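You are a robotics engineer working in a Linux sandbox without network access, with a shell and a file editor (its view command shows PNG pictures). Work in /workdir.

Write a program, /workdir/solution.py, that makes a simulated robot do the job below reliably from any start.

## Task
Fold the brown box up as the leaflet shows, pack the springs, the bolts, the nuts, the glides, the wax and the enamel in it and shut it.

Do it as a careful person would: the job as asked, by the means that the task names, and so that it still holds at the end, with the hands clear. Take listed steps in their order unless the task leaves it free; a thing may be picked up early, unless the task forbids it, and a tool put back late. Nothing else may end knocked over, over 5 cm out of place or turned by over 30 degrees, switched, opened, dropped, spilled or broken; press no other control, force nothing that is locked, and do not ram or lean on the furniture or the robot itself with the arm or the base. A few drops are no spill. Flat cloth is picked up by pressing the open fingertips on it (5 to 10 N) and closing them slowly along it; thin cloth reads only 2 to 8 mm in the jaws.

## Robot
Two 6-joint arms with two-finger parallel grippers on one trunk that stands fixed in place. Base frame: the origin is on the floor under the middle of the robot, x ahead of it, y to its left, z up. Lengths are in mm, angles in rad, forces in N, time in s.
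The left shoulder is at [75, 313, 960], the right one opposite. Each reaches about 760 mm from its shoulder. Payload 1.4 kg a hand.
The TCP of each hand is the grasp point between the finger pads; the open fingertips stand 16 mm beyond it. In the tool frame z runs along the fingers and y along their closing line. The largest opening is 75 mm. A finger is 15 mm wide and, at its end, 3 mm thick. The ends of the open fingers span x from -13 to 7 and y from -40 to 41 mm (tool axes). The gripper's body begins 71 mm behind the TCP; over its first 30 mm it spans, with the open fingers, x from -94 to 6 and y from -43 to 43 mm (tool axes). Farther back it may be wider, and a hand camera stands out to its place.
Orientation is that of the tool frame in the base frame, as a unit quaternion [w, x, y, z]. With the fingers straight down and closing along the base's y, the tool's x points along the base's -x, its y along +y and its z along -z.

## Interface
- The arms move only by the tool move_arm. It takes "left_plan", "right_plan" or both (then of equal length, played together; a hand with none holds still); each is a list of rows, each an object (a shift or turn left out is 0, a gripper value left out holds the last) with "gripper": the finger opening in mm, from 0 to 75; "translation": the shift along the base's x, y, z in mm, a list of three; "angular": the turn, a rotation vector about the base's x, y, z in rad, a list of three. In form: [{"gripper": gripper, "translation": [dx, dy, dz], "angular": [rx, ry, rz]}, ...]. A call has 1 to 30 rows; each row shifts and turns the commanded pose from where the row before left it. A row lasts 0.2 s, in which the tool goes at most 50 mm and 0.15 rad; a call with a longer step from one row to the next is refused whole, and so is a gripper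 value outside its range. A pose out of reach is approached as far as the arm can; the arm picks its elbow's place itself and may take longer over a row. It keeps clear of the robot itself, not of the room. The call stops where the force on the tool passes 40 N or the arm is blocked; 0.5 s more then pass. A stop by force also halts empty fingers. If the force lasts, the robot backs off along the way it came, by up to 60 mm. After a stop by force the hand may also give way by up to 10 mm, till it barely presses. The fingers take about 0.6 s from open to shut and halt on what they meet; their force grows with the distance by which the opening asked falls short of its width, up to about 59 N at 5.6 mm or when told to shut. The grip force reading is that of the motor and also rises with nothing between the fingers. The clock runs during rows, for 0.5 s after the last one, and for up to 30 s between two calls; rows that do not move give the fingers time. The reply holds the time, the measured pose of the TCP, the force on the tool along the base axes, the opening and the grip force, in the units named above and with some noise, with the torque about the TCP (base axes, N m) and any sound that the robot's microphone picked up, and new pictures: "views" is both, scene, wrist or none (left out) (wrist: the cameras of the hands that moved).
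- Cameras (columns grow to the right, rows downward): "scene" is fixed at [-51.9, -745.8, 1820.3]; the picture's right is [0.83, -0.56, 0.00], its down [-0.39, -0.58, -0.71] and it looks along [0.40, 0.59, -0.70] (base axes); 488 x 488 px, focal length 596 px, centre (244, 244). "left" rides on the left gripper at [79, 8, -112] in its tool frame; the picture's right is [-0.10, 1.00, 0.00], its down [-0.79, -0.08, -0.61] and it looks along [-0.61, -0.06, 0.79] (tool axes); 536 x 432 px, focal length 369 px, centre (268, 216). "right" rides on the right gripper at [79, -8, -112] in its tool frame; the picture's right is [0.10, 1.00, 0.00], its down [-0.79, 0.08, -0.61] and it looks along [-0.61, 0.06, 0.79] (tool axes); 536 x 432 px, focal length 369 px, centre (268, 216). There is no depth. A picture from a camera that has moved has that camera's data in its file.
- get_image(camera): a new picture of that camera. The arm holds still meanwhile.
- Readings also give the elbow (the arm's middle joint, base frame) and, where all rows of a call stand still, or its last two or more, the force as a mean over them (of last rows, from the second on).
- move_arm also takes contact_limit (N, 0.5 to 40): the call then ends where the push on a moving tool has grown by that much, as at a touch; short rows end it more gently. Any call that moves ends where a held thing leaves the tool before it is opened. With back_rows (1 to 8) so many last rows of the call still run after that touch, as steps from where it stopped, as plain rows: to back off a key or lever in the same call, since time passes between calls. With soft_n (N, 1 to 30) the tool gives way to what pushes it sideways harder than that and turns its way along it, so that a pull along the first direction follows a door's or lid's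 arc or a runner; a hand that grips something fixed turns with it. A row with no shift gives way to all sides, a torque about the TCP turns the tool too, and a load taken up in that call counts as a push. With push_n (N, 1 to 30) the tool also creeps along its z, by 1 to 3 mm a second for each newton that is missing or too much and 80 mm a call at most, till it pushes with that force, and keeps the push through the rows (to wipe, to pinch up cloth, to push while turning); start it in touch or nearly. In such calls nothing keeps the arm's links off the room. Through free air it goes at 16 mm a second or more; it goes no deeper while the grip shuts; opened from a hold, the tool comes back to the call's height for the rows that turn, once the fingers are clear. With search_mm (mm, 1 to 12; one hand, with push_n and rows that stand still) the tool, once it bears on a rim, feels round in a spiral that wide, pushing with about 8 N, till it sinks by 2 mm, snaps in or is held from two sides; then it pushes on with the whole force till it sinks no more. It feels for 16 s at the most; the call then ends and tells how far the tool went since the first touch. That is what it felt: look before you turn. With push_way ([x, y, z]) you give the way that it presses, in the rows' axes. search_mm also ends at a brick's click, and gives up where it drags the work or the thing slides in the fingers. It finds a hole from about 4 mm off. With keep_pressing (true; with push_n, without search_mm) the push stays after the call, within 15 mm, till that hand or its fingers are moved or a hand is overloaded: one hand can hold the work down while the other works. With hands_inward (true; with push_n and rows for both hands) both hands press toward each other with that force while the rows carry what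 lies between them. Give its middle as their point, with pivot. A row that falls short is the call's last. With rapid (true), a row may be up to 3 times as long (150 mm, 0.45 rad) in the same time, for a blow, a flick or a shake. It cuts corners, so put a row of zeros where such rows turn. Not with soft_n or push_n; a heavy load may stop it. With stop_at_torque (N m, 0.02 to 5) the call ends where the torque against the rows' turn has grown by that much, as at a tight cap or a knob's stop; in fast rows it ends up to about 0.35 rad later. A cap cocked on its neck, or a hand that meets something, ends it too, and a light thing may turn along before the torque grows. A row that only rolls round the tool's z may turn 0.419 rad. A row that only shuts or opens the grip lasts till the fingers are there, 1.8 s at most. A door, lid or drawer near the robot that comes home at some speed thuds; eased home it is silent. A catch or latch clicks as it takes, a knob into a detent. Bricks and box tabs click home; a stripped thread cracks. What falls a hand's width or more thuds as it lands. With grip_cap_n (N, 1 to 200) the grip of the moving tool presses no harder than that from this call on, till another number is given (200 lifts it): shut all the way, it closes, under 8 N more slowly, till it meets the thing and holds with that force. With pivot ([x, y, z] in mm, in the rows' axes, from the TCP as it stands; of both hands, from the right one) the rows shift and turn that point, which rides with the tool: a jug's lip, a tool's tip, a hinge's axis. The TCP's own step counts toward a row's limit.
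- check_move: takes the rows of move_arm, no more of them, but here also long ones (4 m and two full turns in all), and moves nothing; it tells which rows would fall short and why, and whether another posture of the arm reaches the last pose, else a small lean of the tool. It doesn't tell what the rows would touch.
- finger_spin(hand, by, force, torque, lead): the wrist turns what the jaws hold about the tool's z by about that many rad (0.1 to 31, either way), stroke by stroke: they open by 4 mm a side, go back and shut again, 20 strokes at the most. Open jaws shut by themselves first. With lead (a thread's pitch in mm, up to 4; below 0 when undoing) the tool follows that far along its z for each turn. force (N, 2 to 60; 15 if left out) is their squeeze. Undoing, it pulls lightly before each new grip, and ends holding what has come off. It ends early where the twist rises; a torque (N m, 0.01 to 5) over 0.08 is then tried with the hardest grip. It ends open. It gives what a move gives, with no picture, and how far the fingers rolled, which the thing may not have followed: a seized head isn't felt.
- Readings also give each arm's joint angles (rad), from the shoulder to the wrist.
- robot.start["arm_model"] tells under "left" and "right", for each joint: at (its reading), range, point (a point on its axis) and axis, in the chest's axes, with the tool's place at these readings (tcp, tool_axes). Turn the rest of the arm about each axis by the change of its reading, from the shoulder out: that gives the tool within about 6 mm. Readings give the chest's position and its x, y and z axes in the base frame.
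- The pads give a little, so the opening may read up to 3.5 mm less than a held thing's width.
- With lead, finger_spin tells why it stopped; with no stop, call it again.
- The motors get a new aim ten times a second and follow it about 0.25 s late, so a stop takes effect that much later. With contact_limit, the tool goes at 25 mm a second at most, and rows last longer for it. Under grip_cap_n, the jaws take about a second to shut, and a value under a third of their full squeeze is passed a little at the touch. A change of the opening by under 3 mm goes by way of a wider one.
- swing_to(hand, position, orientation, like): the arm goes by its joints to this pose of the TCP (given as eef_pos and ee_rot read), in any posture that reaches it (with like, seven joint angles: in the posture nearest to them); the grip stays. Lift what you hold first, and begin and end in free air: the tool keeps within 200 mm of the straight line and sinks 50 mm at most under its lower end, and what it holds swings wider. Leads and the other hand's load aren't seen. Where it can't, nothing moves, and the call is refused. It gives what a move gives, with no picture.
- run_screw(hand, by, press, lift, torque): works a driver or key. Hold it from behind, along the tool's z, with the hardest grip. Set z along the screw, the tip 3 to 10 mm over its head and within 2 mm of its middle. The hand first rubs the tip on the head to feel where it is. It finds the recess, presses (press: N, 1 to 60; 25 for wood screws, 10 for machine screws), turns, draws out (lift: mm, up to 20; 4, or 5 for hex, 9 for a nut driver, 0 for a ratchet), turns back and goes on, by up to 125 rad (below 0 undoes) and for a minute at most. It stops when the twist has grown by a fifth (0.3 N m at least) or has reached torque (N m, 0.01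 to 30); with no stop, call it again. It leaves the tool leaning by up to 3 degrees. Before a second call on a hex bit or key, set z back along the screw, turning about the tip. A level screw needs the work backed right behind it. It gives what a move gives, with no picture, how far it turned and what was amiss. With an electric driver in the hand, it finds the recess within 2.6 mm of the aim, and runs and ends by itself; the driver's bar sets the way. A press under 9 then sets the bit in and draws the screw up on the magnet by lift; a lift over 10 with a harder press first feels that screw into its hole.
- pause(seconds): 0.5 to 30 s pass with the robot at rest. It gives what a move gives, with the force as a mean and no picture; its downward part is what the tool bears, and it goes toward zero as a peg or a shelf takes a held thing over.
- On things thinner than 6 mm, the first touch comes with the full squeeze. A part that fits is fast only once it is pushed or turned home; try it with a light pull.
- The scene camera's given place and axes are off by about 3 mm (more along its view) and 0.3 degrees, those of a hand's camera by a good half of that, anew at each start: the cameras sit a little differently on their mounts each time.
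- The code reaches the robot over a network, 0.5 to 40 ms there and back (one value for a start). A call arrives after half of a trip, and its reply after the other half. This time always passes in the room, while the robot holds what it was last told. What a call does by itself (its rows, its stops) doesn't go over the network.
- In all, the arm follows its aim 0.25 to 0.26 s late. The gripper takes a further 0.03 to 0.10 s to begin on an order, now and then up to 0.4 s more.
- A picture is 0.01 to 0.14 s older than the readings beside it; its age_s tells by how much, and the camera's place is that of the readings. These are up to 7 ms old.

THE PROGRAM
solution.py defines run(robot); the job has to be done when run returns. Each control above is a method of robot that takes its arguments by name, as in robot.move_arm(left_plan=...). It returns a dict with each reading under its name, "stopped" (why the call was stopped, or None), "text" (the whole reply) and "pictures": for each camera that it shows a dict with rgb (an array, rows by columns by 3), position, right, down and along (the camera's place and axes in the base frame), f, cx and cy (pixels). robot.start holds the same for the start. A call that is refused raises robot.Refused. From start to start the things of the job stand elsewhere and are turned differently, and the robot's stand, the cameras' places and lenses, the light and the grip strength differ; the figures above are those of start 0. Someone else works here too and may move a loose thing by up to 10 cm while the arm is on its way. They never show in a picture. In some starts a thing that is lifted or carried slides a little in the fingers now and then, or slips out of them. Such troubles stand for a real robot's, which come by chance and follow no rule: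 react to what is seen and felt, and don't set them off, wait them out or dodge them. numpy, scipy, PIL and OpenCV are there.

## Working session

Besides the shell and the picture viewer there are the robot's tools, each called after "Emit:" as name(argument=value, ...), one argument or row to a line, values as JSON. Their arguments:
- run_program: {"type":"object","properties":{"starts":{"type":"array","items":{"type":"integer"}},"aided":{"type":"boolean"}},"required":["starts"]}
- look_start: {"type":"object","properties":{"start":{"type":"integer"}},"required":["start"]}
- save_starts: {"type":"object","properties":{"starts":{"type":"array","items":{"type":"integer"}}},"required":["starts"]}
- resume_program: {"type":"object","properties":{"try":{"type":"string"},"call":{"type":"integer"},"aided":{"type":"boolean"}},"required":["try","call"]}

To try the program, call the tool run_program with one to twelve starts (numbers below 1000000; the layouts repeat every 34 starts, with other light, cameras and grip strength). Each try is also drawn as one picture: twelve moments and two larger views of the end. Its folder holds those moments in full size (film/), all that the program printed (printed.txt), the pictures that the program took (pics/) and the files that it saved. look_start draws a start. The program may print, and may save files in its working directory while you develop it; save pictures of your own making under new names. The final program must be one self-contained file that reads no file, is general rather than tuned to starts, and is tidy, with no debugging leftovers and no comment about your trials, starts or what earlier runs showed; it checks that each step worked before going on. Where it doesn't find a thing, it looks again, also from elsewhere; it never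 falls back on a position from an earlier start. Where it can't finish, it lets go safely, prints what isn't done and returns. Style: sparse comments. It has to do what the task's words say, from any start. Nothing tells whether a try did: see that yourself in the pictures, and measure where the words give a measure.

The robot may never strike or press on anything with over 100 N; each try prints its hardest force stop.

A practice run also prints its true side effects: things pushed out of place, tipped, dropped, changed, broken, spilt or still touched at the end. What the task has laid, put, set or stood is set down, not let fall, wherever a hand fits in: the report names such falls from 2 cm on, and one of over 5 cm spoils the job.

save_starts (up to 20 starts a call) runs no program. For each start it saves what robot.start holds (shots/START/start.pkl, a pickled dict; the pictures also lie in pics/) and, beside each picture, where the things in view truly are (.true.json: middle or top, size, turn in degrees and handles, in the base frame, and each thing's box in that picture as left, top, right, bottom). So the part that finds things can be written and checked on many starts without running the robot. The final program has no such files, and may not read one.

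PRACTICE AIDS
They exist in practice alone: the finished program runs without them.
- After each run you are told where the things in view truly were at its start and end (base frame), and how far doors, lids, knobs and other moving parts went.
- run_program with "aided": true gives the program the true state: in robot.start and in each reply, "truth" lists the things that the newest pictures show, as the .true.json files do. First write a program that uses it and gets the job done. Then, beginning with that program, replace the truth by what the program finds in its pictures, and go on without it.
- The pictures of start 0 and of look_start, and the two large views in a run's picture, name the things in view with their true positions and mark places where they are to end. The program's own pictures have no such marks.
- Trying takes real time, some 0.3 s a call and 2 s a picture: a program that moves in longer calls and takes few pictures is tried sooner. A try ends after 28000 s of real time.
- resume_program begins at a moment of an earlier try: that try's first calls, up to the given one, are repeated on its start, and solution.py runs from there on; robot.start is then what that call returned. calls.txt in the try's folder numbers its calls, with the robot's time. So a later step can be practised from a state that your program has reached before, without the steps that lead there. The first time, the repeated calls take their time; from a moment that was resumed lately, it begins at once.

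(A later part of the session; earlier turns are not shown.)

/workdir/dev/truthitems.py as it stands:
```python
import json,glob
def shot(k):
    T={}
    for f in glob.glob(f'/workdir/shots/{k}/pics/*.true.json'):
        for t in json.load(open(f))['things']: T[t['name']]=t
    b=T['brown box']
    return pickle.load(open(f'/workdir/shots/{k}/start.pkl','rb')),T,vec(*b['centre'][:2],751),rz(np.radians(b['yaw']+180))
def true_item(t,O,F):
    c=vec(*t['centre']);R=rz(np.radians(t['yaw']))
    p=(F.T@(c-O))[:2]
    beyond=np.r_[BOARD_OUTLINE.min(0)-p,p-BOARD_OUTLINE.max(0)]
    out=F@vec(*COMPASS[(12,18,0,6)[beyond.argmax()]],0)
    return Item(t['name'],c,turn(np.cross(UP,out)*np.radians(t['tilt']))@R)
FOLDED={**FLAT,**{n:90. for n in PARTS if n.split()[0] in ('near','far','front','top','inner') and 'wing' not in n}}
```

```bash
cd /workdir/dev; ls -la; wc -l *.py; cat fold.py
```

```text
total 203972
drwxr-xr-x 3 agent agent      4096 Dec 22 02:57 .
drwxr-xr-x 8 agent agent      4096 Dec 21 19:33 ..
-rw-r--r-- 1 agent agent      1762 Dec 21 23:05 aided.py
-rwxr-xr-x 1 agent agent       181 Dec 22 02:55 b.sh
-rw-r--r-- 1 agent agent      7178 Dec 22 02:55 bench.py
-rw-r--r-- 1 agent agent      5849 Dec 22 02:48 box.py
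-rwxr-xr-x 1 agent agent        93 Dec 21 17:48 build.sh
-rw-r--r-- 1 agent agent 206565376 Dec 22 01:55 c52.pkl
-rw-r--r-- 1 agent agent       779 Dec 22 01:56 c52.py
-rw-r--r-- 1 agent agent      1098 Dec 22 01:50 cache52.py
-rw-r--r-- 1 agent agent    895673 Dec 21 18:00 cal_004_start1.pkl
-rw-r--r-- 1 agent agent    884462 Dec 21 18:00 cal_004_start11.pkl
-rw-r--r-- 1 agent agent       595 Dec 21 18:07 cals.py
-rw-r--r-- 1 agent agent       277 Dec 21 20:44 d1.py
-rw-r--r-- 1 agent agent       317 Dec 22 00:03 d2.py
-rw-r--r-- 1 agent agent       541 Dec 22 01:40 d3.py
-rw-r--r-- 1 agent agent      1788 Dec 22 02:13 d4.py
-rw-r--r-- 1 agent agent      2338 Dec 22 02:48 d5.py
-rw-r--r-- 1 agent agent      2494 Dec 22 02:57 d6.py
-rw-r--r-- 1 agent agent      2449 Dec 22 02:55 debug.py
-rw-r--r-- 1 agent agent       641 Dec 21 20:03 dry.py
-rw-r--r-- 1 agent agent       147 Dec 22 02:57 ed.py
-rw-r--r-- 1 agent agent      1325 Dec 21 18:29 exp1.py
-rw-r--r-- 1 agent agent      1130 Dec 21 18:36 exp2.py
-rw-r--r-- 1 agent agent       396 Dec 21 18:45 exp3.py
-rw-r--r-- 1 agent agent      2544 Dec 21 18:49 exp4.py
-rw-r--r-- 1 agent agent      2079 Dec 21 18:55 exp5.py
-rw-r--r-- 1 agent agent      2122 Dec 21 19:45 exp6.py
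-rw-r--r-- 1 agent agent       660 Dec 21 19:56 exp7.py
-rw-r--r-- 1 agent agent      2614 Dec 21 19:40 exp8.py
-rw-r--r-- 1 agent agent      2047 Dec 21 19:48 exp9.py
-rw-r--r-- 1 agent agent      1470 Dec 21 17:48 exp_cal.py
-rw-r--r-- 1 agent agent       981 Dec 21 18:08 exp_grip.py
-rw-r--r-- 1 agent agent      4029 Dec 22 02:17 eyes.py
-rw-r--r-- 1 agent agent      4811 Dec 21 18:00 fit0.py
-rw-r--r-- 1 agent agent     29032 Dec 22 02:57 fold.py
-rw-r--r-- 1 agent agent      4890 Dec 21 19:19 fold1.py
-rw-r--r-- 1 agent agent       923 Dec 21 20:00 hand.py
-rw-r--r-- 1 agent agent      1786 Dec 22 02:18 harness.py
-rw-r--r-- 1 agent agent     11064 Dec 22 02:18 items.py
-rw-r--r-- 1 agent agent      2603 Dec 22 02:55 kin.py
-rw-r--r-- 1 agent agent      2132 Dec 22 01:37 lib.py
-rw-r--r-- 1 agent agent       858 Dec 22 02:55 main.py
-rw-r--r-- 1 agent agent       399 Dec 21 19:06 mkstate.py
-rw-r--r-- 1 agent agent      1982 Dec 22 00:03 mock.py
-rw-r--r-- 1 agent agent       661 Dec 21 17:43 mont.py
drwxr-xr-x 2 agent agent      4096 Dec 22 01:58 old
-rwxr-xr-x 1 agent agent        90 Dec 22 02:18 p.sh
-rw-r--r-- 1 agent agent     18547 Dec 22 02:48 pack.py
-rw-r--r-- 1 agent agent      4781 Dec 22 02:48 plan.py
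-rw-r--r-- 1 agent agent       774 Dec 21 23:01 raw.py
-rw-r--r-- 1 agent agent       735 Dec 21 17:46 rect.py
-rw-r--r-- 1 agent agent      1902 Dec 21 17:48 rig0.py
-rw-r--r-- 1 agent agent      5363 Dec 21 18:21 rig1.py
-rw-r--r-- 1 agent agent      6926 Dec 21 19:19 rig2.py
-rw-r--r-- 1 agent agent      9147 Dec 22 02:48 rig3.py
-rw-r--r-- 1 agent agent      7326 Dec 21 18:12 rigmod.py
-rw-r--r-- 1 agent agent     15818 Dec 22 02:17 see.py
-rw-r--r-- 1 agent agent        14 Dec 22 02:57 state.py
-rw-r--r-- 1 agent agent     25454 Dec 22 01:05 steps.py
-rw-r--r-- 1 agent agent       698 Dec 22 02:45 stops.py
-rw-r--r-- 1 agent agent      1078 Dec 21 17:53 t1.py
-rw-r--r-- 1 agent agent       296 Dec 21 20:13 t10.py
-rw-r--r-- 1 agent agent      1106 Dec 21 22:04 t11.py
-rw-r--r-- 1 agent agent       573 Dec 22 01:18 t12.py
-rw-r--r-- 1 agent agent       419 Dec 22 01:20 t13.py
-rw-r--r-- 1 agent agent      1444 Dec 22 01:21 t14.py
-rw-r--r-- 1 agent agent      1108 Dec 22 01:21 t15.py
-rw-r--r-- 1 agent agent       513 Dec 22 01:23 t16.py
-rw-r--r-- 1 agent agent       696 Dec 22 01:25 t17.py
-rw-r--r-- 1 agent agent      1291 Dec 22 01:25 t18.py
-rw-r--r-- 1 agent agent       608 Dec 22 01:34 t19.py
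-rw-r--r-- 1 agent agent      2392 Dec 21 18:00 t2.py
-rw-r--r-- 1 agent agent       847 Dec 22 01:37 t20.py
-rw-r--r-- 1 agent agent       534 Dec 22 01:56 t21.py
-rw-r--r-- 1 agent agent       734 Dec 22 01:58 t22.py
-rw-r--r-- 1 agent agent      1666 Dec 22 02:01 t23.py
-rw-r--r-- 1 agent agent       367 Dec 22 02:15 t24.py
-rw-r--r-- 1 agent agent       604 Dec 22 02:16 t25.py
-rw-r--r-- 1 agent agent       920 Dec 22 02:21 t26.py
-rw-r--r-- 1 agent agent       265 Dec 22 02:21 t27.py
-rw-r--r-- 1 agent agent       255 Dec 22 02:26 t28.py
-rw-r--r-- 1 agent agent       759 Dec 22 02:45 t29.py
-rw-r--r-- 1 agent agent      1122 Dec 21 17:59 t3.py
-rw-r--r-- 1 agent agent       791 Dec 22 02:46 t30.py
-rw-r--r-- 1 agent agent       570 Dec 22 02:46 t31.py
-rw-r--r-- 1 agent agent       614 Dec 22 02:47 t32.py
-rw-r--r-- 1 agent agent       381 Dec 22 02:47 t33.py
-rw-r--r-- 1 agent agent      1691 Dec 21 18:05 t4.py
-rw-r--r-- 1 agent agent      1163 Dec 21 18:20 t5.py
-rw-r--r-- 1 agent agent      1222 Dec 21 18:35 t6.py
-rw-r--r-- 1 agent agent      1963 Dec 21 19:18 t7.py
-rw-r--r-- 1 agent agent       304 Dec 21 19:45 t8.py
-rw-r--r-- 1 agent agent      1203 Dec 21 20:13 t9.py
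-rw-r--r-- 1 agent agent      1231 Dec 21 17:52 tools.py
-rw-r--r-- 1 agent agent       718 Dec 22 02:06 truthitems.py
-rw-r--r-- 1 agent agent       362 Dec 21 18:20 v.py
    40 aided.py
   139 bench.py
   128 box.py
    20 c52.py
    21 cache52.py
     2 cals.py
     5 d1.py
     6 d2.py
    13 d3.py
    25 d4.py
    42 d5.py
    37 d6.py
    50 debug.py
    18 dry.py
     6 ed.py
    24 exp1.py
    20 exp2.py
     9 exp3.py
    47 exp4.py
    47 exp5.py
    45 exp6.py
    13 exp7.py
    55 exp8.py
    44 exp9.py
    29 exp_cal.py
    21 exp_grip.py
    79 eyes.py
    85 fit0.py
   531 fold.py
   122 fold1.py
    24 hand.py
    57 harness.py
   188 items.py
    81 kin.py
    40 lib.py
    24 main.py
     6 mkstate.py
    31 mock.py
    14 mont.py
   344 pack.py
    92 plan.py
    16 raw.py
    16 rect.py
    40 rig0.py
   128 rig1.py
   163 rig2.py
   217 rig3.py
   181 rigmod.py
   295 see.py
     2 state.py
   461 steps.py
    13 stops.py
    19 t1.py
     5 t10.py
    22 t11.py
    12 t12.py
     9 t13.py
    20 t14.py
    17 t15.py
     9 t16.py
    13 t17.py
    15 t18.py
    10 t19.py
    38 t2.py
    15 t20.py
    14 t21.py
    18 t22.py
    30 t23.py
     8 t24.py
    13 t25.py
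    15 t26.py
     4 t27.py
     4 t28.py
    14 t29.py
    20 t3.py
    13 t30.py
    11 t31.py
    12 t32.py
     8 t33.py
    36 t4.py
    21 t5.py
    26 t6.py
    40 t7.py
     4 t8.py
    21 t9.py
    25 tools.py
    14 truthitems.py
     5 v.py
  4736 total


ACROSS, ON_LID = (150, 125, 100), (100, 125)
# flap: how far from its crease the blank is held, the angle it is bent to, and the least angle it should then keep
BENDS = {'far': (ACROSS, 153, 83), 'near': (ACROSS, 153, 83), 'far wing': (ON_LID, 156, 87), 'near wing': (ON_LID, 156, 87), 'flap': (ON_LID, 130, 65)}
EARS = ('far front ear', 'near back ear', 'near front ear', 'far back ear')
Y = vec(0, 1, 0)


def lowest_corner(R):
    return -6 * np.clip(R[2, 0] * 8, -1, 1)


def ranges(name):
    """The creases that work on a flap may have turned, with the angles that they can then have."""
    if name in ('back', 'lid'):
        return {'back': (0, 96), 'lid': (-14, 98)}
    if name == 'front':
        return {'front': (0, 100), 'inner': (-90, 110)}
    return {name: (-30 * (name in EARS), 124), **{ear: (-34, 10) for ear in EARS if PARTS[ear][0] == name}}


class Folder(Packer):
    """Folds the blank with one hand while the other holds it down."""

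    def hold(self, s, w):
        self.park(OTHER[s])
        self.travel(s, w, grip_cap_n=10)
        self.rig.reach(s, w.slack().by(UP * 8), tol=2, step=25)
        self.rig.go({s: [w.slack(), w]}, step=6, rot=.04, rest=2)

    def unhold(self, s, w):
        self.park(OTHER[s])
        self.rig.go({s: [w.slack(), w.slack().by(UP * 15)]}, step=8, rot=.05)

    def withdraw(self):
        """Lets go of everything and takes both hands to rest."""
        rig = self.rig
        if self.carrier:
            self.set_down()
        busy = [s for s in SIGN if not self.parked(s)]
        for s in busy:
            width = rig.last[s + '_grip_width']
            now = rig.here(s, loaded=True).but(grip=min(75, width + 20) if width > 1.5 else None)
            rig.go({s: now}, step=6, rest=3)
            rig.go({s: backed(now, 35)}, step=10)
        for s in sorted(busy, key=lambda s: -SIGN[s] * rig.here(s).p[1]):
            self.park(s)

    def inspect(self, name):
        """Takes a fresh look at a flap with the nearer hand."""
        spot = vec(0, 130, 40) if name in ('back', 'lid') else vec(*crease(self.angle, name)[0][:2], 25)
        s = 'left' if (self.rig.F @ spot + self.rig.o)[1] > 0 else 'right'
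        self.look_at(s, spot, 0, 15, (-35, 0, 150))
        self.look(s, {other: limits for other, limits in ranges(name).items() if other == name or other not in EARS or self.angle[other] < 30})

    def attempt(self, step, name, *args):
        """Carries out a step on a flap; if it breaks off, frees the hands and sees how the flap stands."""
        try:
            step(name, *args)
        except Trouble as why:
            print(f'{name}: {why}')
            self.withdraw()
            self.inspect(name)

    def lean_on(self, s, ways, held, **kw):
        """Moves the working hand while the holding hand takes up half of its sideways push."""
        hands = {s: ways, OTHER[s]: [held.but(force=held.force - w.force * (.5, .5, 0)) for w in ways]}
        for _ in range(6):
            if self.rig.go(hands, **{'step': 6, 'rot': .05, **kw}):
                return
            if not self.rig.slipped:
                break
            hands = {side: path[-1:] for side, path in hands.items()}
        raise Trouble('a hand was stopped')

    def trace(self, s, way, marks, held, cap=8, bear=8):
        """Follows a path against the card, adding the sideways push that it takes and riding up over what bears too hard."""
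        rig, extra, lift = self.rig, vec(0, 0, 0), 0
        for a, b in zip(marks, marks[1:]):
            ways = [way(k).by(UP * lift) for k in np.linspace(a, b, 3)[1:]]
            self.lean_on(s, [w.but(force=w.force + extra) for w in ways], held, step=4, rest=1)
            w = ways[-1]
            rig.show(f'{b:.2f} extra {extra} lift {lift:.1f}', s)  #D
            lag = (w.p - rig.here(s, w.at, True).p) * (1, 1, 0)
            if np.linalg.norm(lag) > 22:
                raise Trouble('the card does not give')
            total = w.force + extra + .15 * lag
            extra = total * min(1, cap / np.hypot(*total[:2]).clip(.1)) ** vec(1, 1, 0) - w.force
            lift = max(0, lift + (-rig.push(s, w.at)[2] - bear) / 3)
        return w

    def plan_flap(self, name, make, marks, places, tilts, depths, force, shapes, skip):
        """The working hand, its way for each fold angle and the holding hand's way. make(place, R, tilt) gives the ways on offer."""
        H, u, _ = crease(self.angle, name)
        axis, placed = np.cross(u, UP), {deg: self.shape(**{name: deg}) for deg in marks}

        def options():
            for s, place, facing, lean, tilt in product(SIGN, places, (1, -1), (0, -12, 12, -24, 24), tilts):
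                way = make(place, swivel(u, lean) @ aim(-UP, axis * facing), tilt)
                path = [(way(deg), placed[deg]) for deg in marks] + [(way(marks[0], 0).by(UP * 100), placed[marks[0]])]
                yield abs(lean) / 6 + abs(tilt - tilts[0]) / 3 + abs(place) / 40 + 4 * self.tried.count((name, len(marks), s, place)), s, path, (place, way)

        def spots(payload):
            for depth, across in product(depths, (0, -30, 30, -60, 60)):
                if abs(across - payload[0]) <= 45:
                    yield abs(across - payload[0]) / 8, tuple(np.round(H - u * depth + axis * across + UP * 1.5, 1))
        room, s, (place, way), held = self.planner().pair(options(), spots, [placed[marks[k]] for k in shapes], force, skip=skip)
        print('  plan', name, s, f'room {room:.1f} place', place, 'z', way(0).R[:, 2] * 57, 'x', way(0).R[:, 0], 'hold', held.p, held.R[:, 2] * 57, held.R[:, 0])  #D
        self.tried.append((name, len(marks), s, place))
        return s, way, held

    def pressed_to(self, s, name):
        """The angle to which the closed hand, where it now is, holds a flap."""
        H, u, n = crease(self.angle, name)
        w = self.rig.here(s, loaded=True)
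        P = np.r_[SKIN, SKIN * (1, -1, 1)] @ w.R.T + w.tcp() - H
        r = np.hypot(P @ u, P @ n)
        return np.degrees(np.arctan2(P @ n, P @ u) + 1.5 / r)[r < span(name) + 1].max(initial=0)

    def raise_edge(self, name, depths, top=32, force=8):
        """Lifts a flat flap by its cut edge. The finger leans ahead of the card, or the edge would slip off its tip."""
        rig, (H, u, _) = self.rig, crease(self.angle, name)
        axis = np.cross(u, UP)
        L, ahead, places, end = (109.5, 2, (0, -25, 25), 'inner') if name == 'front' else (span(name), -5, (0, -30, 30, -60, 60), name)

        def make(place, R0, tilt):
            def way(deg, f=force, down=0, bite=2.5):
                edge = H + axis * place + swivel(axis, deg) @ (L * u + 1.5 * UP)
                at = (lowest_corner(R0), -np.sign(R0[:, 1] @ u) * (2.5 + .21 * bite), 16 - bite)
                return Way(edge, swivel(axis, max(tilt, deg + ahead)) @ R0, 0, -u * f - UP * down, at)
            return way
        s, way, held = self.plan_flap(name, make, (0, top), places, (6, 12, 18, 24), depths, 20, (0,), [name, 'top', 'inner'])
        self.hold(OTHER[s], held)
        self.travel(s, way(0).by(u * 7), grip_cap_n=10)
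        self.look(s)
        for _ in range(3):
            Q, t = self.shape()[end]
            bite = np.clip((Q @ (H + L * u + 1.5 * UP) + t)[2] - .5, 2.5, 9)
            start = np.degrees(np.arcsin((bite - 2.5) / L))
            rig.reach(s, way(start, 0, 0, bite).by(u * 7 + UP * 6), step=20)
            self.lean_on(s, [way(start, 0, down, bite).by(u * 6) for down in (0, 3)], held, step=3, rest=2)
            rig.show('down', s)  #D
            self.lean_on(s, [way(start, force + 1, 3, bite)], held, rest=3)
            rig.show('push', s)  #D
            stages = np.linspace(start, top, 4)
            for a, deg in zip(stages, stages[1:]):
                self.lean_on(s, [way(k, force, 0, bite) for k in ((a + deg) / 2, deg)], held, step=3, rot=.03, rest=2)
                rig.show(f'{deg:.0f}', s)  #D
                if (rig.here(s, rig.goal[s].at, True).p - way(deg).p) @ u < -12:
                    self.lean_on(s, [way(deg, 0).by(UP * 15), way(deg, 0).by(UP * 15 + u * 14)], held)
                    break
            else:
                rig.wait(8)
                back = [way(deg * k, f * force, 0, bite) for k, f in ((.8, .6), (.6, .3), (.45, 0))]
< truncated lines 344-445 >
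..., way(self.angle[side]), grip_cap_n=10)
        self.look(s)
        above, down = way(self.angle[side]), way(91)
        rig.reach(s, above.by(UP * 6), tol=1.5, step=20)
        rig.go({s: [above, down.but(force=(0, 0, -5))]}, step=3, rest=3)
        rig.wait(6)
        rig.show('seated', s)  #D
        peek(self, s, side)  #D
        rig.go({s: [down, down.by(UP * 15), down.by(UP * 50)]}, step=8)
        self.look(s, {side: (60, 100)})

    def roll_front(self, name):
        """Pushes the raised inner wall up and over the ears; the outer finger takes the front wall along, and the jaws shut on both."""
        rig = self.rig
        front, bend = self.angle['front'], self.angle['top'] + self.angle['inner']
        Q, t = self.shape()['inner']
        depth = min(16, (Q @ (0, 206.3, 0) + t)[2] - 4) if bend < 60 else 16
        # front wall, both top creases, tilt, opening, push along y and z
        marks = np.array([(front, bend, 10, 0, -2, 0), (front + 12, bend + 12, 18, 0, -3, 0), (55, 16, 28, 0, -2, 1), (90, 14, 30, 0, -2, 0),
                          (91, 30, 30, 32, -3, -1), (91, 50, 32, 60, -3, -2), (91, 72, 32, 56, -2, -3), (90, 92, 28, 48, -2, -4),
                          (90, 114, 12, 44, -1, -4), (90, 134, 0, 36, -1, -3), (90, 148, -11, 32, -1, -1)], float)
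        # a wall that is already bent over is taken up again with open jaws
        first, run_up = (6, 45) if bend > 60 else (0, 9)
        if not first:
            marks[:, :2] = np.clip(marks[:, :2], marks[0, :2], (91, 148))

        def shape_at(k):
            a, b = [np.interp(k, range(len(marks)), marks[:, i]) for i in (0, 1)]
            top = min(max(b / 2, b - 12), 90)
            return self.shape(front=a, top=top, inner=b - top)

        def make(place, R0):
            face = -np.sign(R0[1, 1])

            def way(k):
                _, _, tilt, grip, fy, fz = [np.interp(k, range(len(marks)), c) for c in marks.T]
                R, (Q, t) = rx(-np.radians(tilt)) @ R0, shape_at(k)['inner']
                grip = 4 * round(grip / 4)
                if np.degrees(np.arctan2(Q[2, 1], Q[1, 1])) % 360 < 102 - tilt:
                    return Way(Q @ (place, 206.3, 0) + t, R, grip, (0, fy, fz), (lowest_corner(R0), face * (grip / 2 + 3 + .21 * depth), 16 - depth))
                return Way(Q @ (place, 206.3 - depth, -1.5) + t, R, grip, (0, fy, fz), (lowest_corner(R0), face * (grip / 2 + 1.5), 14.5))
            return way

        def options():
            for s, place, facing, lean in product(SIGN, (0, -25, 25), (1, -1), (0, -12, 12, -24, 24)):
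                way = make(place, swivel(Y, lean) @ aim(-UP, (facing, 0, 0)))
                yield abs(lean) / 6 + abs(place) / 10, s, [(way(k), shape_at(k)) for k in (first, max(first, 3), 6, 10)], way
        spots = [(0, (x, y, 3)) for x in (0, -30, 30) for y in (-45, -20)]
        room, s, way, held = self.planner().pair(options(), lambda _: spots, [self.shape(front=90, top=90, inner=0)], 20, skip=['inner', 'top', 'front'])
        print('  plan roll', s, f'room {room:.1f} z', way(0).R[:, 2] * 57, 'x', way(0).R[:, 0], way(0).p, 'hold', held.p, held.R[:, 2] * 57, held.R[:, 0])  #D
        self.hold(OTHER[s], held)
        self.travel(s, way(first).by(Y * run_up), height=130, grip_cap_n=30)
        self.look(s)
        rig.reach(s, way(first).slack().by(Y * run_up), step=20, tol=1.5)
        rig.sounds.clear()
        end = self.trace(s, way, np.r_[first:6:.5, 6:10.1:.25], held)
        peek(self, s, name)  #D
        self.lock_front(s, end.p[0], rx(np.radians(-11)) @ end.R, held)
        self.unhold(OTHER[s], held)

    def lock_front(self, s, x, upright, held):
        """Shuts the jaws on the front wall and the inner wall and presses them down till the tabs click."""
        rig = self.rig

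        def astride(lean, width):
            return Way((x, 97.8, 55), rx(np.radians(lean)) @ upright, 0, at=(0, np.sign(upright[1, 1]) * width / 2, -16))
        for _ in range(3):
            self.lean_on(s, [astride(13, 28).but(grip=30)], held, rest=2)
            self.lean_on(s, [astride(13, 24)], held, rest=6, grip_cap_n=25)
            rig.show(f'shut {rig.last[s + "_grip_width"]}', s)  #D
            self.lean_on(s, [astride(1 + 12 * k, 9 + 15 * k) for k in np.linspace(1, 0, 9)[1:]], held, rest=2)
            rig.show(f'rolled {rig.last[s + "_grip_width"]}', s)  #D
            self.lean_on(s, [astride(1, 9)], held, rest=8, grip_cap_n=4)
            self.lean_on(s, [astride(1, 9).by(-UP * 8)], held, step=2, rest=2)
            rig.show('down', s)  #D
            peek(self, s, 'front')  #D
            if self.locked():
                break
        free = astride(0, 9).but(grip=30)
        self.lean_on(s, [free], held, rest=3)
        self.lean_on(s, [free.by(UP * 45), free.by(UP * 70).but(grip=0)], held, step=15)
        self.angle.update(front=90, top=85, inner=95)
        self.look(s, {} if self.locked() else ranges('front'))
        if self.angle['front'] > 80 and self.angle['inner'] > 70:
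            for place in (x,) if self.locked() else (x, -45, 45):
                top = Way((place, 92.9, 56.5), upright, 0)
                rig.reach(s, top.by(UP * 6))
                self.lean_on(s, [top, top.but(force=(0, 0, -15))], held, step=2, rest=5)
                rig.show('press', s)  #D
                self.lean_on(s, [top, top.by(UP * 12)], held)

    def locked(self):
        return self.rig.sounds.count('click') >= 2

    def on_front_wall(self):
        """The left hand's press on the top of the front wall, leaning out of the lid's way."""
        def options():
            for place, facing, lean in product((0, -35, 35), (1, -1), (0, -12, 12, -24, 24)):
                R0 = ry(np.radians(lean)) @ aim(-UP, (facing, 0, 0))
                w = Way((place, 92.5, 56.6), rx(np.radians(-25)) @ R0, 0, (0, -4, -20), (lowest_corner(R0), np.sign(R0[1, 1]) * 3, 16))
                tuck = Way((place, 80, 62), rx(np.radians(-10)) @ R0, 0)
                yield abs(lean) / 6 + abs(place) / 20, 'left', [(w, {}), (tuck, {})], (w, R0)
        found = self.planner().best(options())
        if not found:
            raise Trouble('no room for the left hand')
        *_, cloud, (w, R0) = found[0]
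        return w, R0, cloud

    def best_beside(self, options, cloud, **kw):
        rated = [(min(room, (ball_gap(cloud, points) - 12) / 1.5) - cost, way) for _, room, cost, _, points, way in self.planner().best(options, **kw)]
        if not rated:
            raise Trouble('no room for the right hand')
        print('  plan beside', max(r[0] for r in rated))  #D
        return max(rated, key=lambda r: r[0])[1]

    def lift_lid(self, name, top=60):
        """Lifts the lid by a wing, far enough for it to stay off the board."""
        rig, s = self.rig, 'right'
        held, _, cloud = self.on_front_wall()

        def options():
            for facing, lean, tilt in product((1, -1), (0, -8, 8), (0, 10, 20)):
                def way(deg, grip=0, R0=ry(np.radians(lean + self.angle['near wing'] - 90)) @ aim(-UP, (0, facing, 0)), tilt=tilt):
                    Q, t = self.shape(back=deg, lid=0)['near wing']
                    return Way(Q @ (-128, -262, 1.5) + t, rx(-np.radians(tilt * deg / top)) @ R0, grip, at=(0, 0, 8))
                yield abs(lean) / 3, s, [(way(deg), self.shape(back=deg, lid=0)) for deg in (0, top / 2, top)], way
        way = self.best_beside(options(), cloud, skip=['near wing'], clear_of_tip=20)
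        self.hold('left', held)
        self.travel(s, way(self.angle['back'], 30), grip_cap_n=8)
        self.look(s)
        w = way(self.angle['back'], 30)
        rig.reach(s, backed(w, 35), step=20, tol=2)
        rig.reach(s, w, step=10, tol=2)
        rig.go({s: w.but(grip=0)}, rest=7)
        rig.show(f'grip {rig.last[s + "_grip_width"]}', s)  #D
        if rig.last[s + '_grip_width'] > 1:
            rig.go({s: [way(deg) for deg in np.linspace(self.angle['back'], top, 13)[1:]]}, step=12, rot=.06, rest=2)
            rig.wait(8)
            peek(self, s, name)  #D
            rig.go({s: [way(deg) for deg in np.linspace(top, top * .55, 5)[1:]]}, step=15, rot=.08, rest=1)
            w, self.angle['back'] = way(top * .55, 40), 28
        rig.go({s: w}, rest=3)
        rig.go({s: w.by(UP * 100)}, step=20)
        self.look(s, {'back': (0, 50), 'lid': (-14, 20)})

    def lid_angle(self):
        """How far the lid's end has come round; 180 is shut."""
        _, y, z = crease(self.angle, 'flap')[0]
        return (np.degrees(np.arctan2(z - 54.6, -96.6 - y)) + 90) % 360 - 90

    def shut_lid(self, name):
        """Pushes the lid up and over with one finger while the other comes to back the box."""
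        rig, s = self.rig, 'right'
        held, R0, cloud = self.on_front_wall()

        def options():
            for place, facing, lean in product((0, -20, 20), (1, -1), (0, -12, 12, -24, 24)):
                def way(deg, f=1, x=held.p[0] + place, R0=ry(np.radians(lean)) @ aim(-UP, (facing, 0, 0))):
                    reach, grip = np.interp(deg, (45, 110), (165, 60)), 8 * round(np.interp(deg, (50, 110), (0, 9)))
                    R = rx(np.radians(np.interp(deg, (15, 50, 158, 180), (48, 37, 37, 22)))) @ R0
                    placed = self.shape(back=min(deg, 90), lid=max(deg - 90, 0))
                    return touching(placed, 'lid', (x, -149.7 - reach), R, f * 200 / (reach + 53 * (deg < 90)), grip=grip)
                yield abs(lean) / 6 + abs(place) / 10, s, [(way(deg), {}) for deg in (8, 60, 90, 120, 160, 180)], way
        way = self.best_beside(options(), cloud)
        self.park(s)
        now = rig.here('left', held.at)
        if np.linalg.norm(now.p - held.p) > 8 or np.linalg.norm(now.R - held.R) > .2:
            self.hold('left', held)
        first = way(8, 0)
        self.travel(s, first.by(-Y * 70), height=80, grip_cap_n=60)
        rig.go({s: [first.by(-Y * 70), first]}, step=20, rest=2)
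        for a, b in ((8, 50), (50, 110), (110, 140), (140, 154)):
            if not rig.go({s: [way(deg) for deg in np.linspace(a, b, 10)[1:]]}, step=15, rest=2):
                raise Trouble('the lid does not come over')
            rig.show(f'{b}', s)  #D
        self.tuck(way, held, R0)

    def tuck(self, way, held, R0):
        """The left hand pushes the flap in behind the front wall as the right lowers the lid, then presses the lid home."""
        rig, ahead = self.rig, 0

        def finger(deg, f, out=0):
            hinge = crease({**self.angle, 'back': 90, 'lid': deg - 90}, 'flap')[0]
            return Way((held.p[0], hinge[1] + 1.5 + out, hinge[2] - 26), rx(np.radians(-10)) @ R0, 0, (0, -f, 0), (lowest_corner(R0), -np.sign(R0[1, 1]) * 3, 16))

        def both(deg, f, out=0, **kw):
            w = way(deg - ahead)
            if not rig.go({'left': finger(deg, f, out), 'right': w.but(force=w.force + (0, f, 0))}, **kw):
                raise Trouble('a hand was stopped')
            rig.show(f'{deg}', 'right'), rig.show(f'{deg}', 'left')  #D

        def gauge(deg):
            self.angle.update(back=90, lid=deg - 90)
            self.look('left', {'lid': (deg - 102, deg - 78), 'flap': (50, 116)}, loaded=True)
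            return .7 * np.clip(self.lid_angle() - deg, -4, 4)
        rig.go({'left': [held.slack(), held.slack().by((0, 25, 8)), finger(159, 0, 45)]}, step=8, rest=1)
        both(159, 0, 45, step=3, rest=3)
        ahead += gauge(159)
        both(160, 1, 18, step=5, rest=1)
        both(160, 7, step=4, rest=4)
        both(165, 7, step=2, rest=3)
        ahead += max(gauge(165), -2)
        both(168.5, 7, step=2, rest=3)
        both(169.5, 0, 25, step=6, rest=2)
        peek(self, 'left', 'lid')  #D
        w = way(179 - ahead, 2)
        rig.go({'right': [way(175 - ahead, 2), w]}, step=2, rest=3)
        rig.show('shut', 'right')  #D
        peek(self, 'left', 'lid')  #D
        press = Way((held.p[0], 70, 55.5), R0, 0, (0, 0, -4))
        rig.go({'left': [finger(169.5, 0, 25).by(UP * 25), press.slack().by(UP * 25), press]}, step=5, rest=3)
        rig.show('press', 'left')  #D
        rig.wait(20)
        rig.go({'right': [w.slack(), w.slack().by((0, -15, 15)), w.slack().by((0, -60, 80))]}, step=8)
        self.park('right')
        rig.go({'left': [press.slack().by(UP * 20), press.slack().by(UP * 90)]}, step=8)
        rig.wait(5)
        self.angle.update(back=89, lid=91, flap=88)
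        self.look('left', {'lid': (50, 98)})
        if self.contents_show():
            self.angle.update(back=55, lid=50, flap=75)
            self.look('left', ranges('lid'))

    def contents_show(self):
        rig = self.rig
        views = Shot(rig, 'left').view(rig.cal['left']), self.scene_view()
        places = [place for view in views for name in HUES for place, *_ in outlines(view, name, self.board, BOARD_TOP + 20)]
        return any(abs((place - rig.o) @ rig.F).max() < 85 for place in places)

    def stand_up(self, *names):
        """Raises flaps, then bends them till they stay upright."""
        for more in (0, 0, 3, 6):
            for name in names:
                if self.angle[name] <= 8:
                    self.attempt(self.raise_edge, name, BENDS[name][0])
            for name in names:
                depths, final, least = BENDS[name]
                if 8 < self.angle[name] < least and (more or min(self.angle[other] for other in names) > 8):
                    self.attempt(self.fold_over, name, depths, final + more + 3 * (self.angle[name] > 60))
        for name in names:
            if self.angle[name] < BENDS[name][2] - 10:
                raise Trouble(f'the {name} does not stay up')

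    def fold_ears(self):
        for name in EARS:
            for more in (0, 4, 8):
                if self.angle[name] < 77:
                    self.attempt(self.fold_ear, name, 142 + more)
            if self.angle[name] < 60:
                raise Trouble(f'the {name} does not stay in')
        for side in ('far', 'near') * 2:
            if self.angle[side] < 85:
                self.attempt(self.seat_side, side)

    def fold_front(self):
        for _ in range(5):
            if self.angle['front'] <= 7:
                self.attempt(self.raise_edge, 'front', (140, 115), 36, 6)
            if self.angle['front'] > 7:
                self.attempt(self.roll_front, 'front')
            if self.locked():
                self.angle.update({'front': 90, 'top': 88, 'inner': 92, 'near': 89, 'far': 89, 'near front ear': 90, 'far front ear': 90})
                self.latched = {'front', 'top', 'inner', 'near', 'far', 'near front ear', 'far front ear'}
                return
        raise Trouble('the front wall does not lock')

    def close(self):
        for _ in range(5):
            if self.lid_angle() < 0:
                self.attempt(self.lift_lid, 'back')
            if self.lid_angle() >= 0:
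                self.attempt(self.shut_lid, 'lid')
            if self.lid_angle() > 176:
                return
        raise Trouble('the lid does not stay shut')
```

```bash
cd /workdir/dev; cat bench.py; cat d6.py; cat mock.py
```

```text
# where each hand's camera looks at the flat blank (x, y), with the hand's roll and tilt
SURVEY = {'left': ((0, 110, 0, 0), (-30, 100, 80, 0), (20, 10, 45, 15), (-40, -20, 0, 30), (30, 130, -45, 10), (-10, 60, -90, 0), (0, 200, -60, 20), (-90, 280, 0, 0), (70, 290, 0, 0)),
          'right': ((0, -270, 0, 0), (-30, -250, -80, 0), (20, -120, -45, 15), (-40, -40, 0, 30), (30, -280, 45, 10), (-10, -170, 90, 0), (0, -370, 60, 20), (-90, -440, 0, 0), (70, -450, 0, 0))}


class Bench:
    """What is known of the box and the items, how the hands get about, and how they look."""

    def __init__(self, robot):
        self.rig = Rig(robot)
        self.rig.o = vec(0, 0, BOARD_TOP)
        self.board, self.scene = (vec(2000, 0, BOARD_TOP), np.eye(3)), camera_pose(robot.start['pictures']['scene'])
        self.angle, self.latched = dict(FLAT), set()
        self.loose, self.packed, self.tried = {}, {}, []

    def planner(self, without=None):
        items = {**{name: item.into(self.rig.o, self.rig.F) for name, item in self.loose.items() if item}, **self.packed}
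        return Planner(self.rig, self.board[0], [item for name, item in items.items() if name != without])

    def shape(self, **changes):
        return frames({**self.angle, **changes})

    def bearing(self, s, spot):
        away = self.rig.F.T @ (self.rig.F @ spot + self.rig.o - (60, 300 * SIGN[s], 0))
        return np.degrees(np.arctan2(away[1], away[0]))

    def rest_way(self, s, back=0):
        rig = self.rig
        Q = rz(np.arcsin(min(.64, (rig.wall - 385) / 390)) if s == 'left' else -.7 - back / 300)
        return Way(rig.F.T @ (vec(60, 300 * SIGN[s], 930 + back) + Q[:, 0] * 275 - rig.o), rig.F.T @ Q @ DOWN)

    def parked(self, s):
        return np.linalg.norm(self.rig.here(s).p - self.rest_way(s).p) < 25

    def park(self, s):
        if not self.parked(s):
            self.travel(s, self.rest_way(s))

    def aside(self, s, w):
        """The same pose, moved toward the arm's own side of the table."""
        rig = self.rig
        p = rig.F @ w.p + rig.o - (60, 300 * SIGN[s], 0)
        shift = SIGN[s] * np.clip(-SIGN[s] * p[1] - 40, 0, 150)
        yaw = np.arctan2(p[1] + shift, p[0]) - np.arctan2(p[1], p[0])
        return w.but(p=w.p + rig.F[1] * shift, R=rz(yaw) @ w.R)

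    def passing(self, s, w):
        """A pose on the way, drawn toward the middle of the arm's reach till it is clear of the stand, the wall and the leaflet."""
        radius = np.hypot(*(self.rig.F @ w.p + self.rig.o)[:2] - (60, 300 * SIGN[s]))
        planner, inward = self.planner(), level(self.bearing(s, w.p)) * np.sign(340 - radius)
        return max((w.by(inward * mm) for mm in (0, 20, 40, 60)), key=lambda v: min(12, planner.room(s, v, {})[0]))

    def travel(self, s, w, height=100, **kw):
        """Up, across (by the arm's own side if the other arm is in the way) and on to a pose above w."""
        rig = self.rig
        now = rig.here(s)
        start = now.by(UP * max(0, height - now.p[2]))
        end = w.slack().but(p=w.tcp() + w.R @ TIP, at=TIP)
        end = end.by(UP * max(0, height - end.p[2]))
        for a, b in ((start, end), (self.aside(s, start), self.aside(s, end))):
            q0, q1 = rig.joints(s, a)[0], rig.joints(s, b)[0]
            n = int(abs(q1 - q0).max() / .25) + 1
            ways = [start, a]
            for k in range(1, n):
                p, R = fk(s, q0 + (q1 - q0) * k / n)
                p = rig.F.T @ (p + R @ TIP - rig.o)
                ways.append(self.passing(s, Way((*p[:2], a.p[2] + (b.p[2] - a.p[2]) * k / n), rig.F.T @ R, w.grip)))
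            ways += [b, end]
            gaps = [ball_gap(arm_balls(s, rig.joints(s, v, 1)[0]), rig.balls(OTHER[s])) for v in ways]
            if min(gaps) > min(gaps[0], gaps[-1], 60) - 2:
                break
        return rig.go({s: [v for v, u in zip(ways, ways[1:] + [None]) if v is not u]}, **kw)

    def scene_view(self, screens=()):
        return View(self.rig.last['pictures']['scene'], *self.scene, (1, .05), [self.rig.balls(s) for s in SIGN], screens)

    def look_at(self, s, spot, roll=0, tilt=0, at=(-18, 0, 139)):
        """Takes a hand's camera to where it sees a spot, as near to the given roll and tilt as it can, for a picture."""
        bearing, placed = self.bearing(s, spot), self.shape()
        options = []
        for lean in (-20, 0, 10, 20, 30, 40):
            for more in (0, -30, 30, -60, 60, -90, 90):
                R = swivel(np.cross(level(bearing), UP), lean) @ aim(-UP, level(bearing + 180 + roll + more))
                w = Way(spot, R, 75, at=at)
                w = Way(w.tcp() + R @ TIP, R, 75)
                w = w.by(UP * max(0, 100 - w.p[2]))
                options.append((abs(lean - tilt) / 8 + abs(more) / 20, s, [(w, placed)], w))
        for *_, w in self.planner().best(options)[:1]:
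            self.park(OTHER[s])
            if self.travel(s, w, rest=4, views='wrist'):
                return Shot(self.rig, s)

    def survey(self):
        """Finds the blank, calibrates the cameras and the arms on it, and finds the items."""
        rig = self.rig
        for tries in range(5):
            views = [self.scene_view()]
            found = find_blank(views[0])
            if found:
                rig.wall = found[0][1] + 525
                if tries:
                    break
            for s in SIGN:
                self.travel(s, self.rest_way(s, 40 * tries).but(grip=75))
            rig.snap(SIGN, 'scene')
        else:
            raise Trouble('the blank is not to be seen')
        self.board = rig.o, rig.F = found
        self.scene = views[0].c, views[0].R
        for s in SIGN:
            for shift in (0, 25, -25):
                shots = [self.look_at(s, vec(x + shift, y - abs(shift) * SIGN[s], 0), roll, tilt) for x, y, roll, tilt in SURVEY[s]]
                shots = [shot for shot in shots if shot]
                x, agree = calibrate(shots, *found)
                if agree >= 6:
                    break
            else:
                raise Trouble(f'the {s} camera does not make out the blank')
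            rig.cal[s] = x
            views += [shot.view(x) for shot in shots[-4:]]
            self.park(s)
        self.loose = {name: find_item(name, views, self.board) for name in ITEMS}

    def look(self, s, loose={}, loaded=False):
        """Updates the box's place and crease angles from the cameras, trusting that of hand s most."""
        rig = self.rig
        hands = [s] + [OTHER[s]] * (not self.parked(OTHER[s]))
        rig.snap(hands, 'both')
        views = [Shot(rig, hand, loaded or hand != s).view(rig.cal[hand], (.4, .12) if hand == s else (1.5, .4)) for hand in hands] + [self.scene_view()]
        free = [name for name, deg in self.angle.items() if (abs(deg) > 5 or PARTS[name][0] in loose) and name not in self.latched]
        for stray in (7, 20):
            seen = Sighting(views, rig.o, rig.F, self.angle, loose, free, stray)
            if seen.points > 40:
                rig.o, rig.F, self.angle = seen.o, seen.F, seen.angle
                report(self, seen, loose)  #D
                return
        raise Trouble('the box is not to be made out')
exec(open('mock.py').read());exec(open('truthitems.py').read())
import io,contextlib,traceback
def one(k):
    S,T,O,F=shot(k);r=Mock(S);job=Folder(r);job.board=job.rig.o,job.rig.F=O,F;job.rig.wall=O[1]+525
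    job.loose={n:true_item(T[n],O,F) for n in ITEMS if n in T}
    shapes=[]
    def look(self,s,loose={},loaded=False):
        for n in loose:
            if n in EARS and self.angle[n]==0 and len(loose)>1: self.angle[n]=-8
        if 'near' in loose and self.angle['near']>80 and self.angle['far front ear']<50: self.angle['near']=84
        elif 'near' in loose and self.angle['near']>80: self.angle['near']=88
        shapes.append((r.n,self.shape()))
    Folder.look=look;Folder.contents_show=lambda s:False;Folder.locked=lambda s:s.angle['front']>7
    rep=r.reply
    def reply():
        o=rep()
        for s in SIGN: o[s+'_grip_width']=max(o[s+'_grip_width'],1.2)
        return o
    r.reply=reply
    t=time.time()
    with contextlib.redirect_stdout(io.StringIO()) as f:
        for s in SIGN: job.park(s)
        for label,step,*args in [('sides', job.stand_up, 'far', 'near'), ('ears', job.fold_ears), ('front', job.fold_front),('x',job.loose.clear),('wings', job.stand_up, 'far wing', 'near wing', 'flap'), ('lid', job.close),('w',job.withdraw)]:
            print('==',label,r.n)
            try: step(*args)
            except Trouble as e: print('!!',e)
            except Exception: print('!!',traceback.format_exc()[-400:].replace('\n',' | '))
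    worst={}
    for n,s,p,R,g in r.trail:
        q=ik(s,p,R)[0];p,R=true_pose(s,q,np.zeros(18));hand=(hand_cloud(g)@R.T+p-O);b=arm_balls(s,q,g)
        for key,v in dict(wall=O[1]+525-leftmost(b),leaf=(200+.3*hand[:,2]-hand[:,0])[abs(hand[:,1])<260].min(initial=99),stand=(np.hypot(np.maximum(b[:,0]-162,0),np.maximum(b[:,2]-893,0))-b[:,3])[b[:,2]>815].min()).items():
            worst[key]=min(worst.get(key,(99,)),(round(v),n))
    L=f.getvalue().splitlines();open(f'/tmp/d6_{k}.txt','w').write(f.getvalue())
    rooms=[f"{l.split(' room ')[0][7:].replace('left','L').replace('right','R')} {l.split(' room ')[1].split()[0]}" for l in L if l.startswith('  plan') and ' room ' in l and float(l.split(' room ')[1].split()[0])<6]
    return f'{k} calls {r.n} t {r.t:.0f} cpu {time.time()-t:.0f} {worst} {rooms}\n'+''.join(l[:300]+'\n' for l in L if any(a in l for a in ('!!','REACH','MOCK',': ')) and 'peek' not in l)[:700]
from multiprocessing import Pool
print(''.join(Pool(2).map(one,list(map(int,sys.argv[1:])),1)))
import sys,time,pickle
exec(open('/workdir/solution.py').read())
np.set_printoptions(precision=1,suppress=True,linewidth=200)
class Mock:
    class Refused(Exception): pass
    def __init__(self,start):
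        self.start={k:v for k,v in start.items()};self.n=0;self.t=0;self.truth={}
        self.pose={s:(vec(*start[s+'_eef_pos']),quat(start[s+'_ee_rot'])) for s in SIGN};self.grip={s:start[s+'_grip_width'] for s in SIGN}
        self.trail=[]
    def reply(self):
        self.n+=1;o={'stopped':None,'time':self.t,'pictures':{},'text':''}
        for s in SIGN:
            p,R=self.pose[s];q,m=ik(s,p,R)
            if m<0: print('   MOCK out of reach',s,p,round(m,2))
            o.update({s+'_eef_pos':p.tolist(),s+'_ee_rot':np.roll(Rot.from_matrix(R).as_quat(),1).tolist(),s+'_joint angles':np.insert(q,2,0).tolist(),s+'_grip_width':self.grip[s],s+'_contact_force':[0,0,0],s+'_finger_force':0})
        return o
    def move_arm(self,left_plan=None,right_plan=None,**kw):
        for s,plan in (('left',left_plan),('right',right_plan)):
            for r in plan or []:
                p,R=self.pose[s];d=vec(*r.get('translation',(0,0,0)));a=vec(*r.get('angular',(0,0,0)))
                assert np.linalg.norm(d)<=50 and np.linalg.norm(a)<=.15 and len(plan)<=30 and 0<=r.get('gripper',0)<=75,(r,len(plan))
                self.pose[s]=p+d,turn(a)@R;self.grip[s]=r.get('gripper',self.grip[s])
                q,m=ik(s,*self.pose[s])
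                if m<0: print('   MOCK row out of reach',s,self.pose[s][0],round(m,2))
                self.trail.append((self.n,s,*self.pose[s],self.grip[s]))
        if left_plan and right_plan: assert len(left_plan)==len(right_plan)
        self.t+=.2*len(left_plan or right_plan)+.5
        return self.reply()
    def pause(self,seconds): self.t+=seconds;return self.reply()
    def swing_to(self,hand,position,orientation,like=None): self.pose[hand]=vec(*position),quat(orientation);return self.reply()
    def mark(self,*a,**k): pass
```

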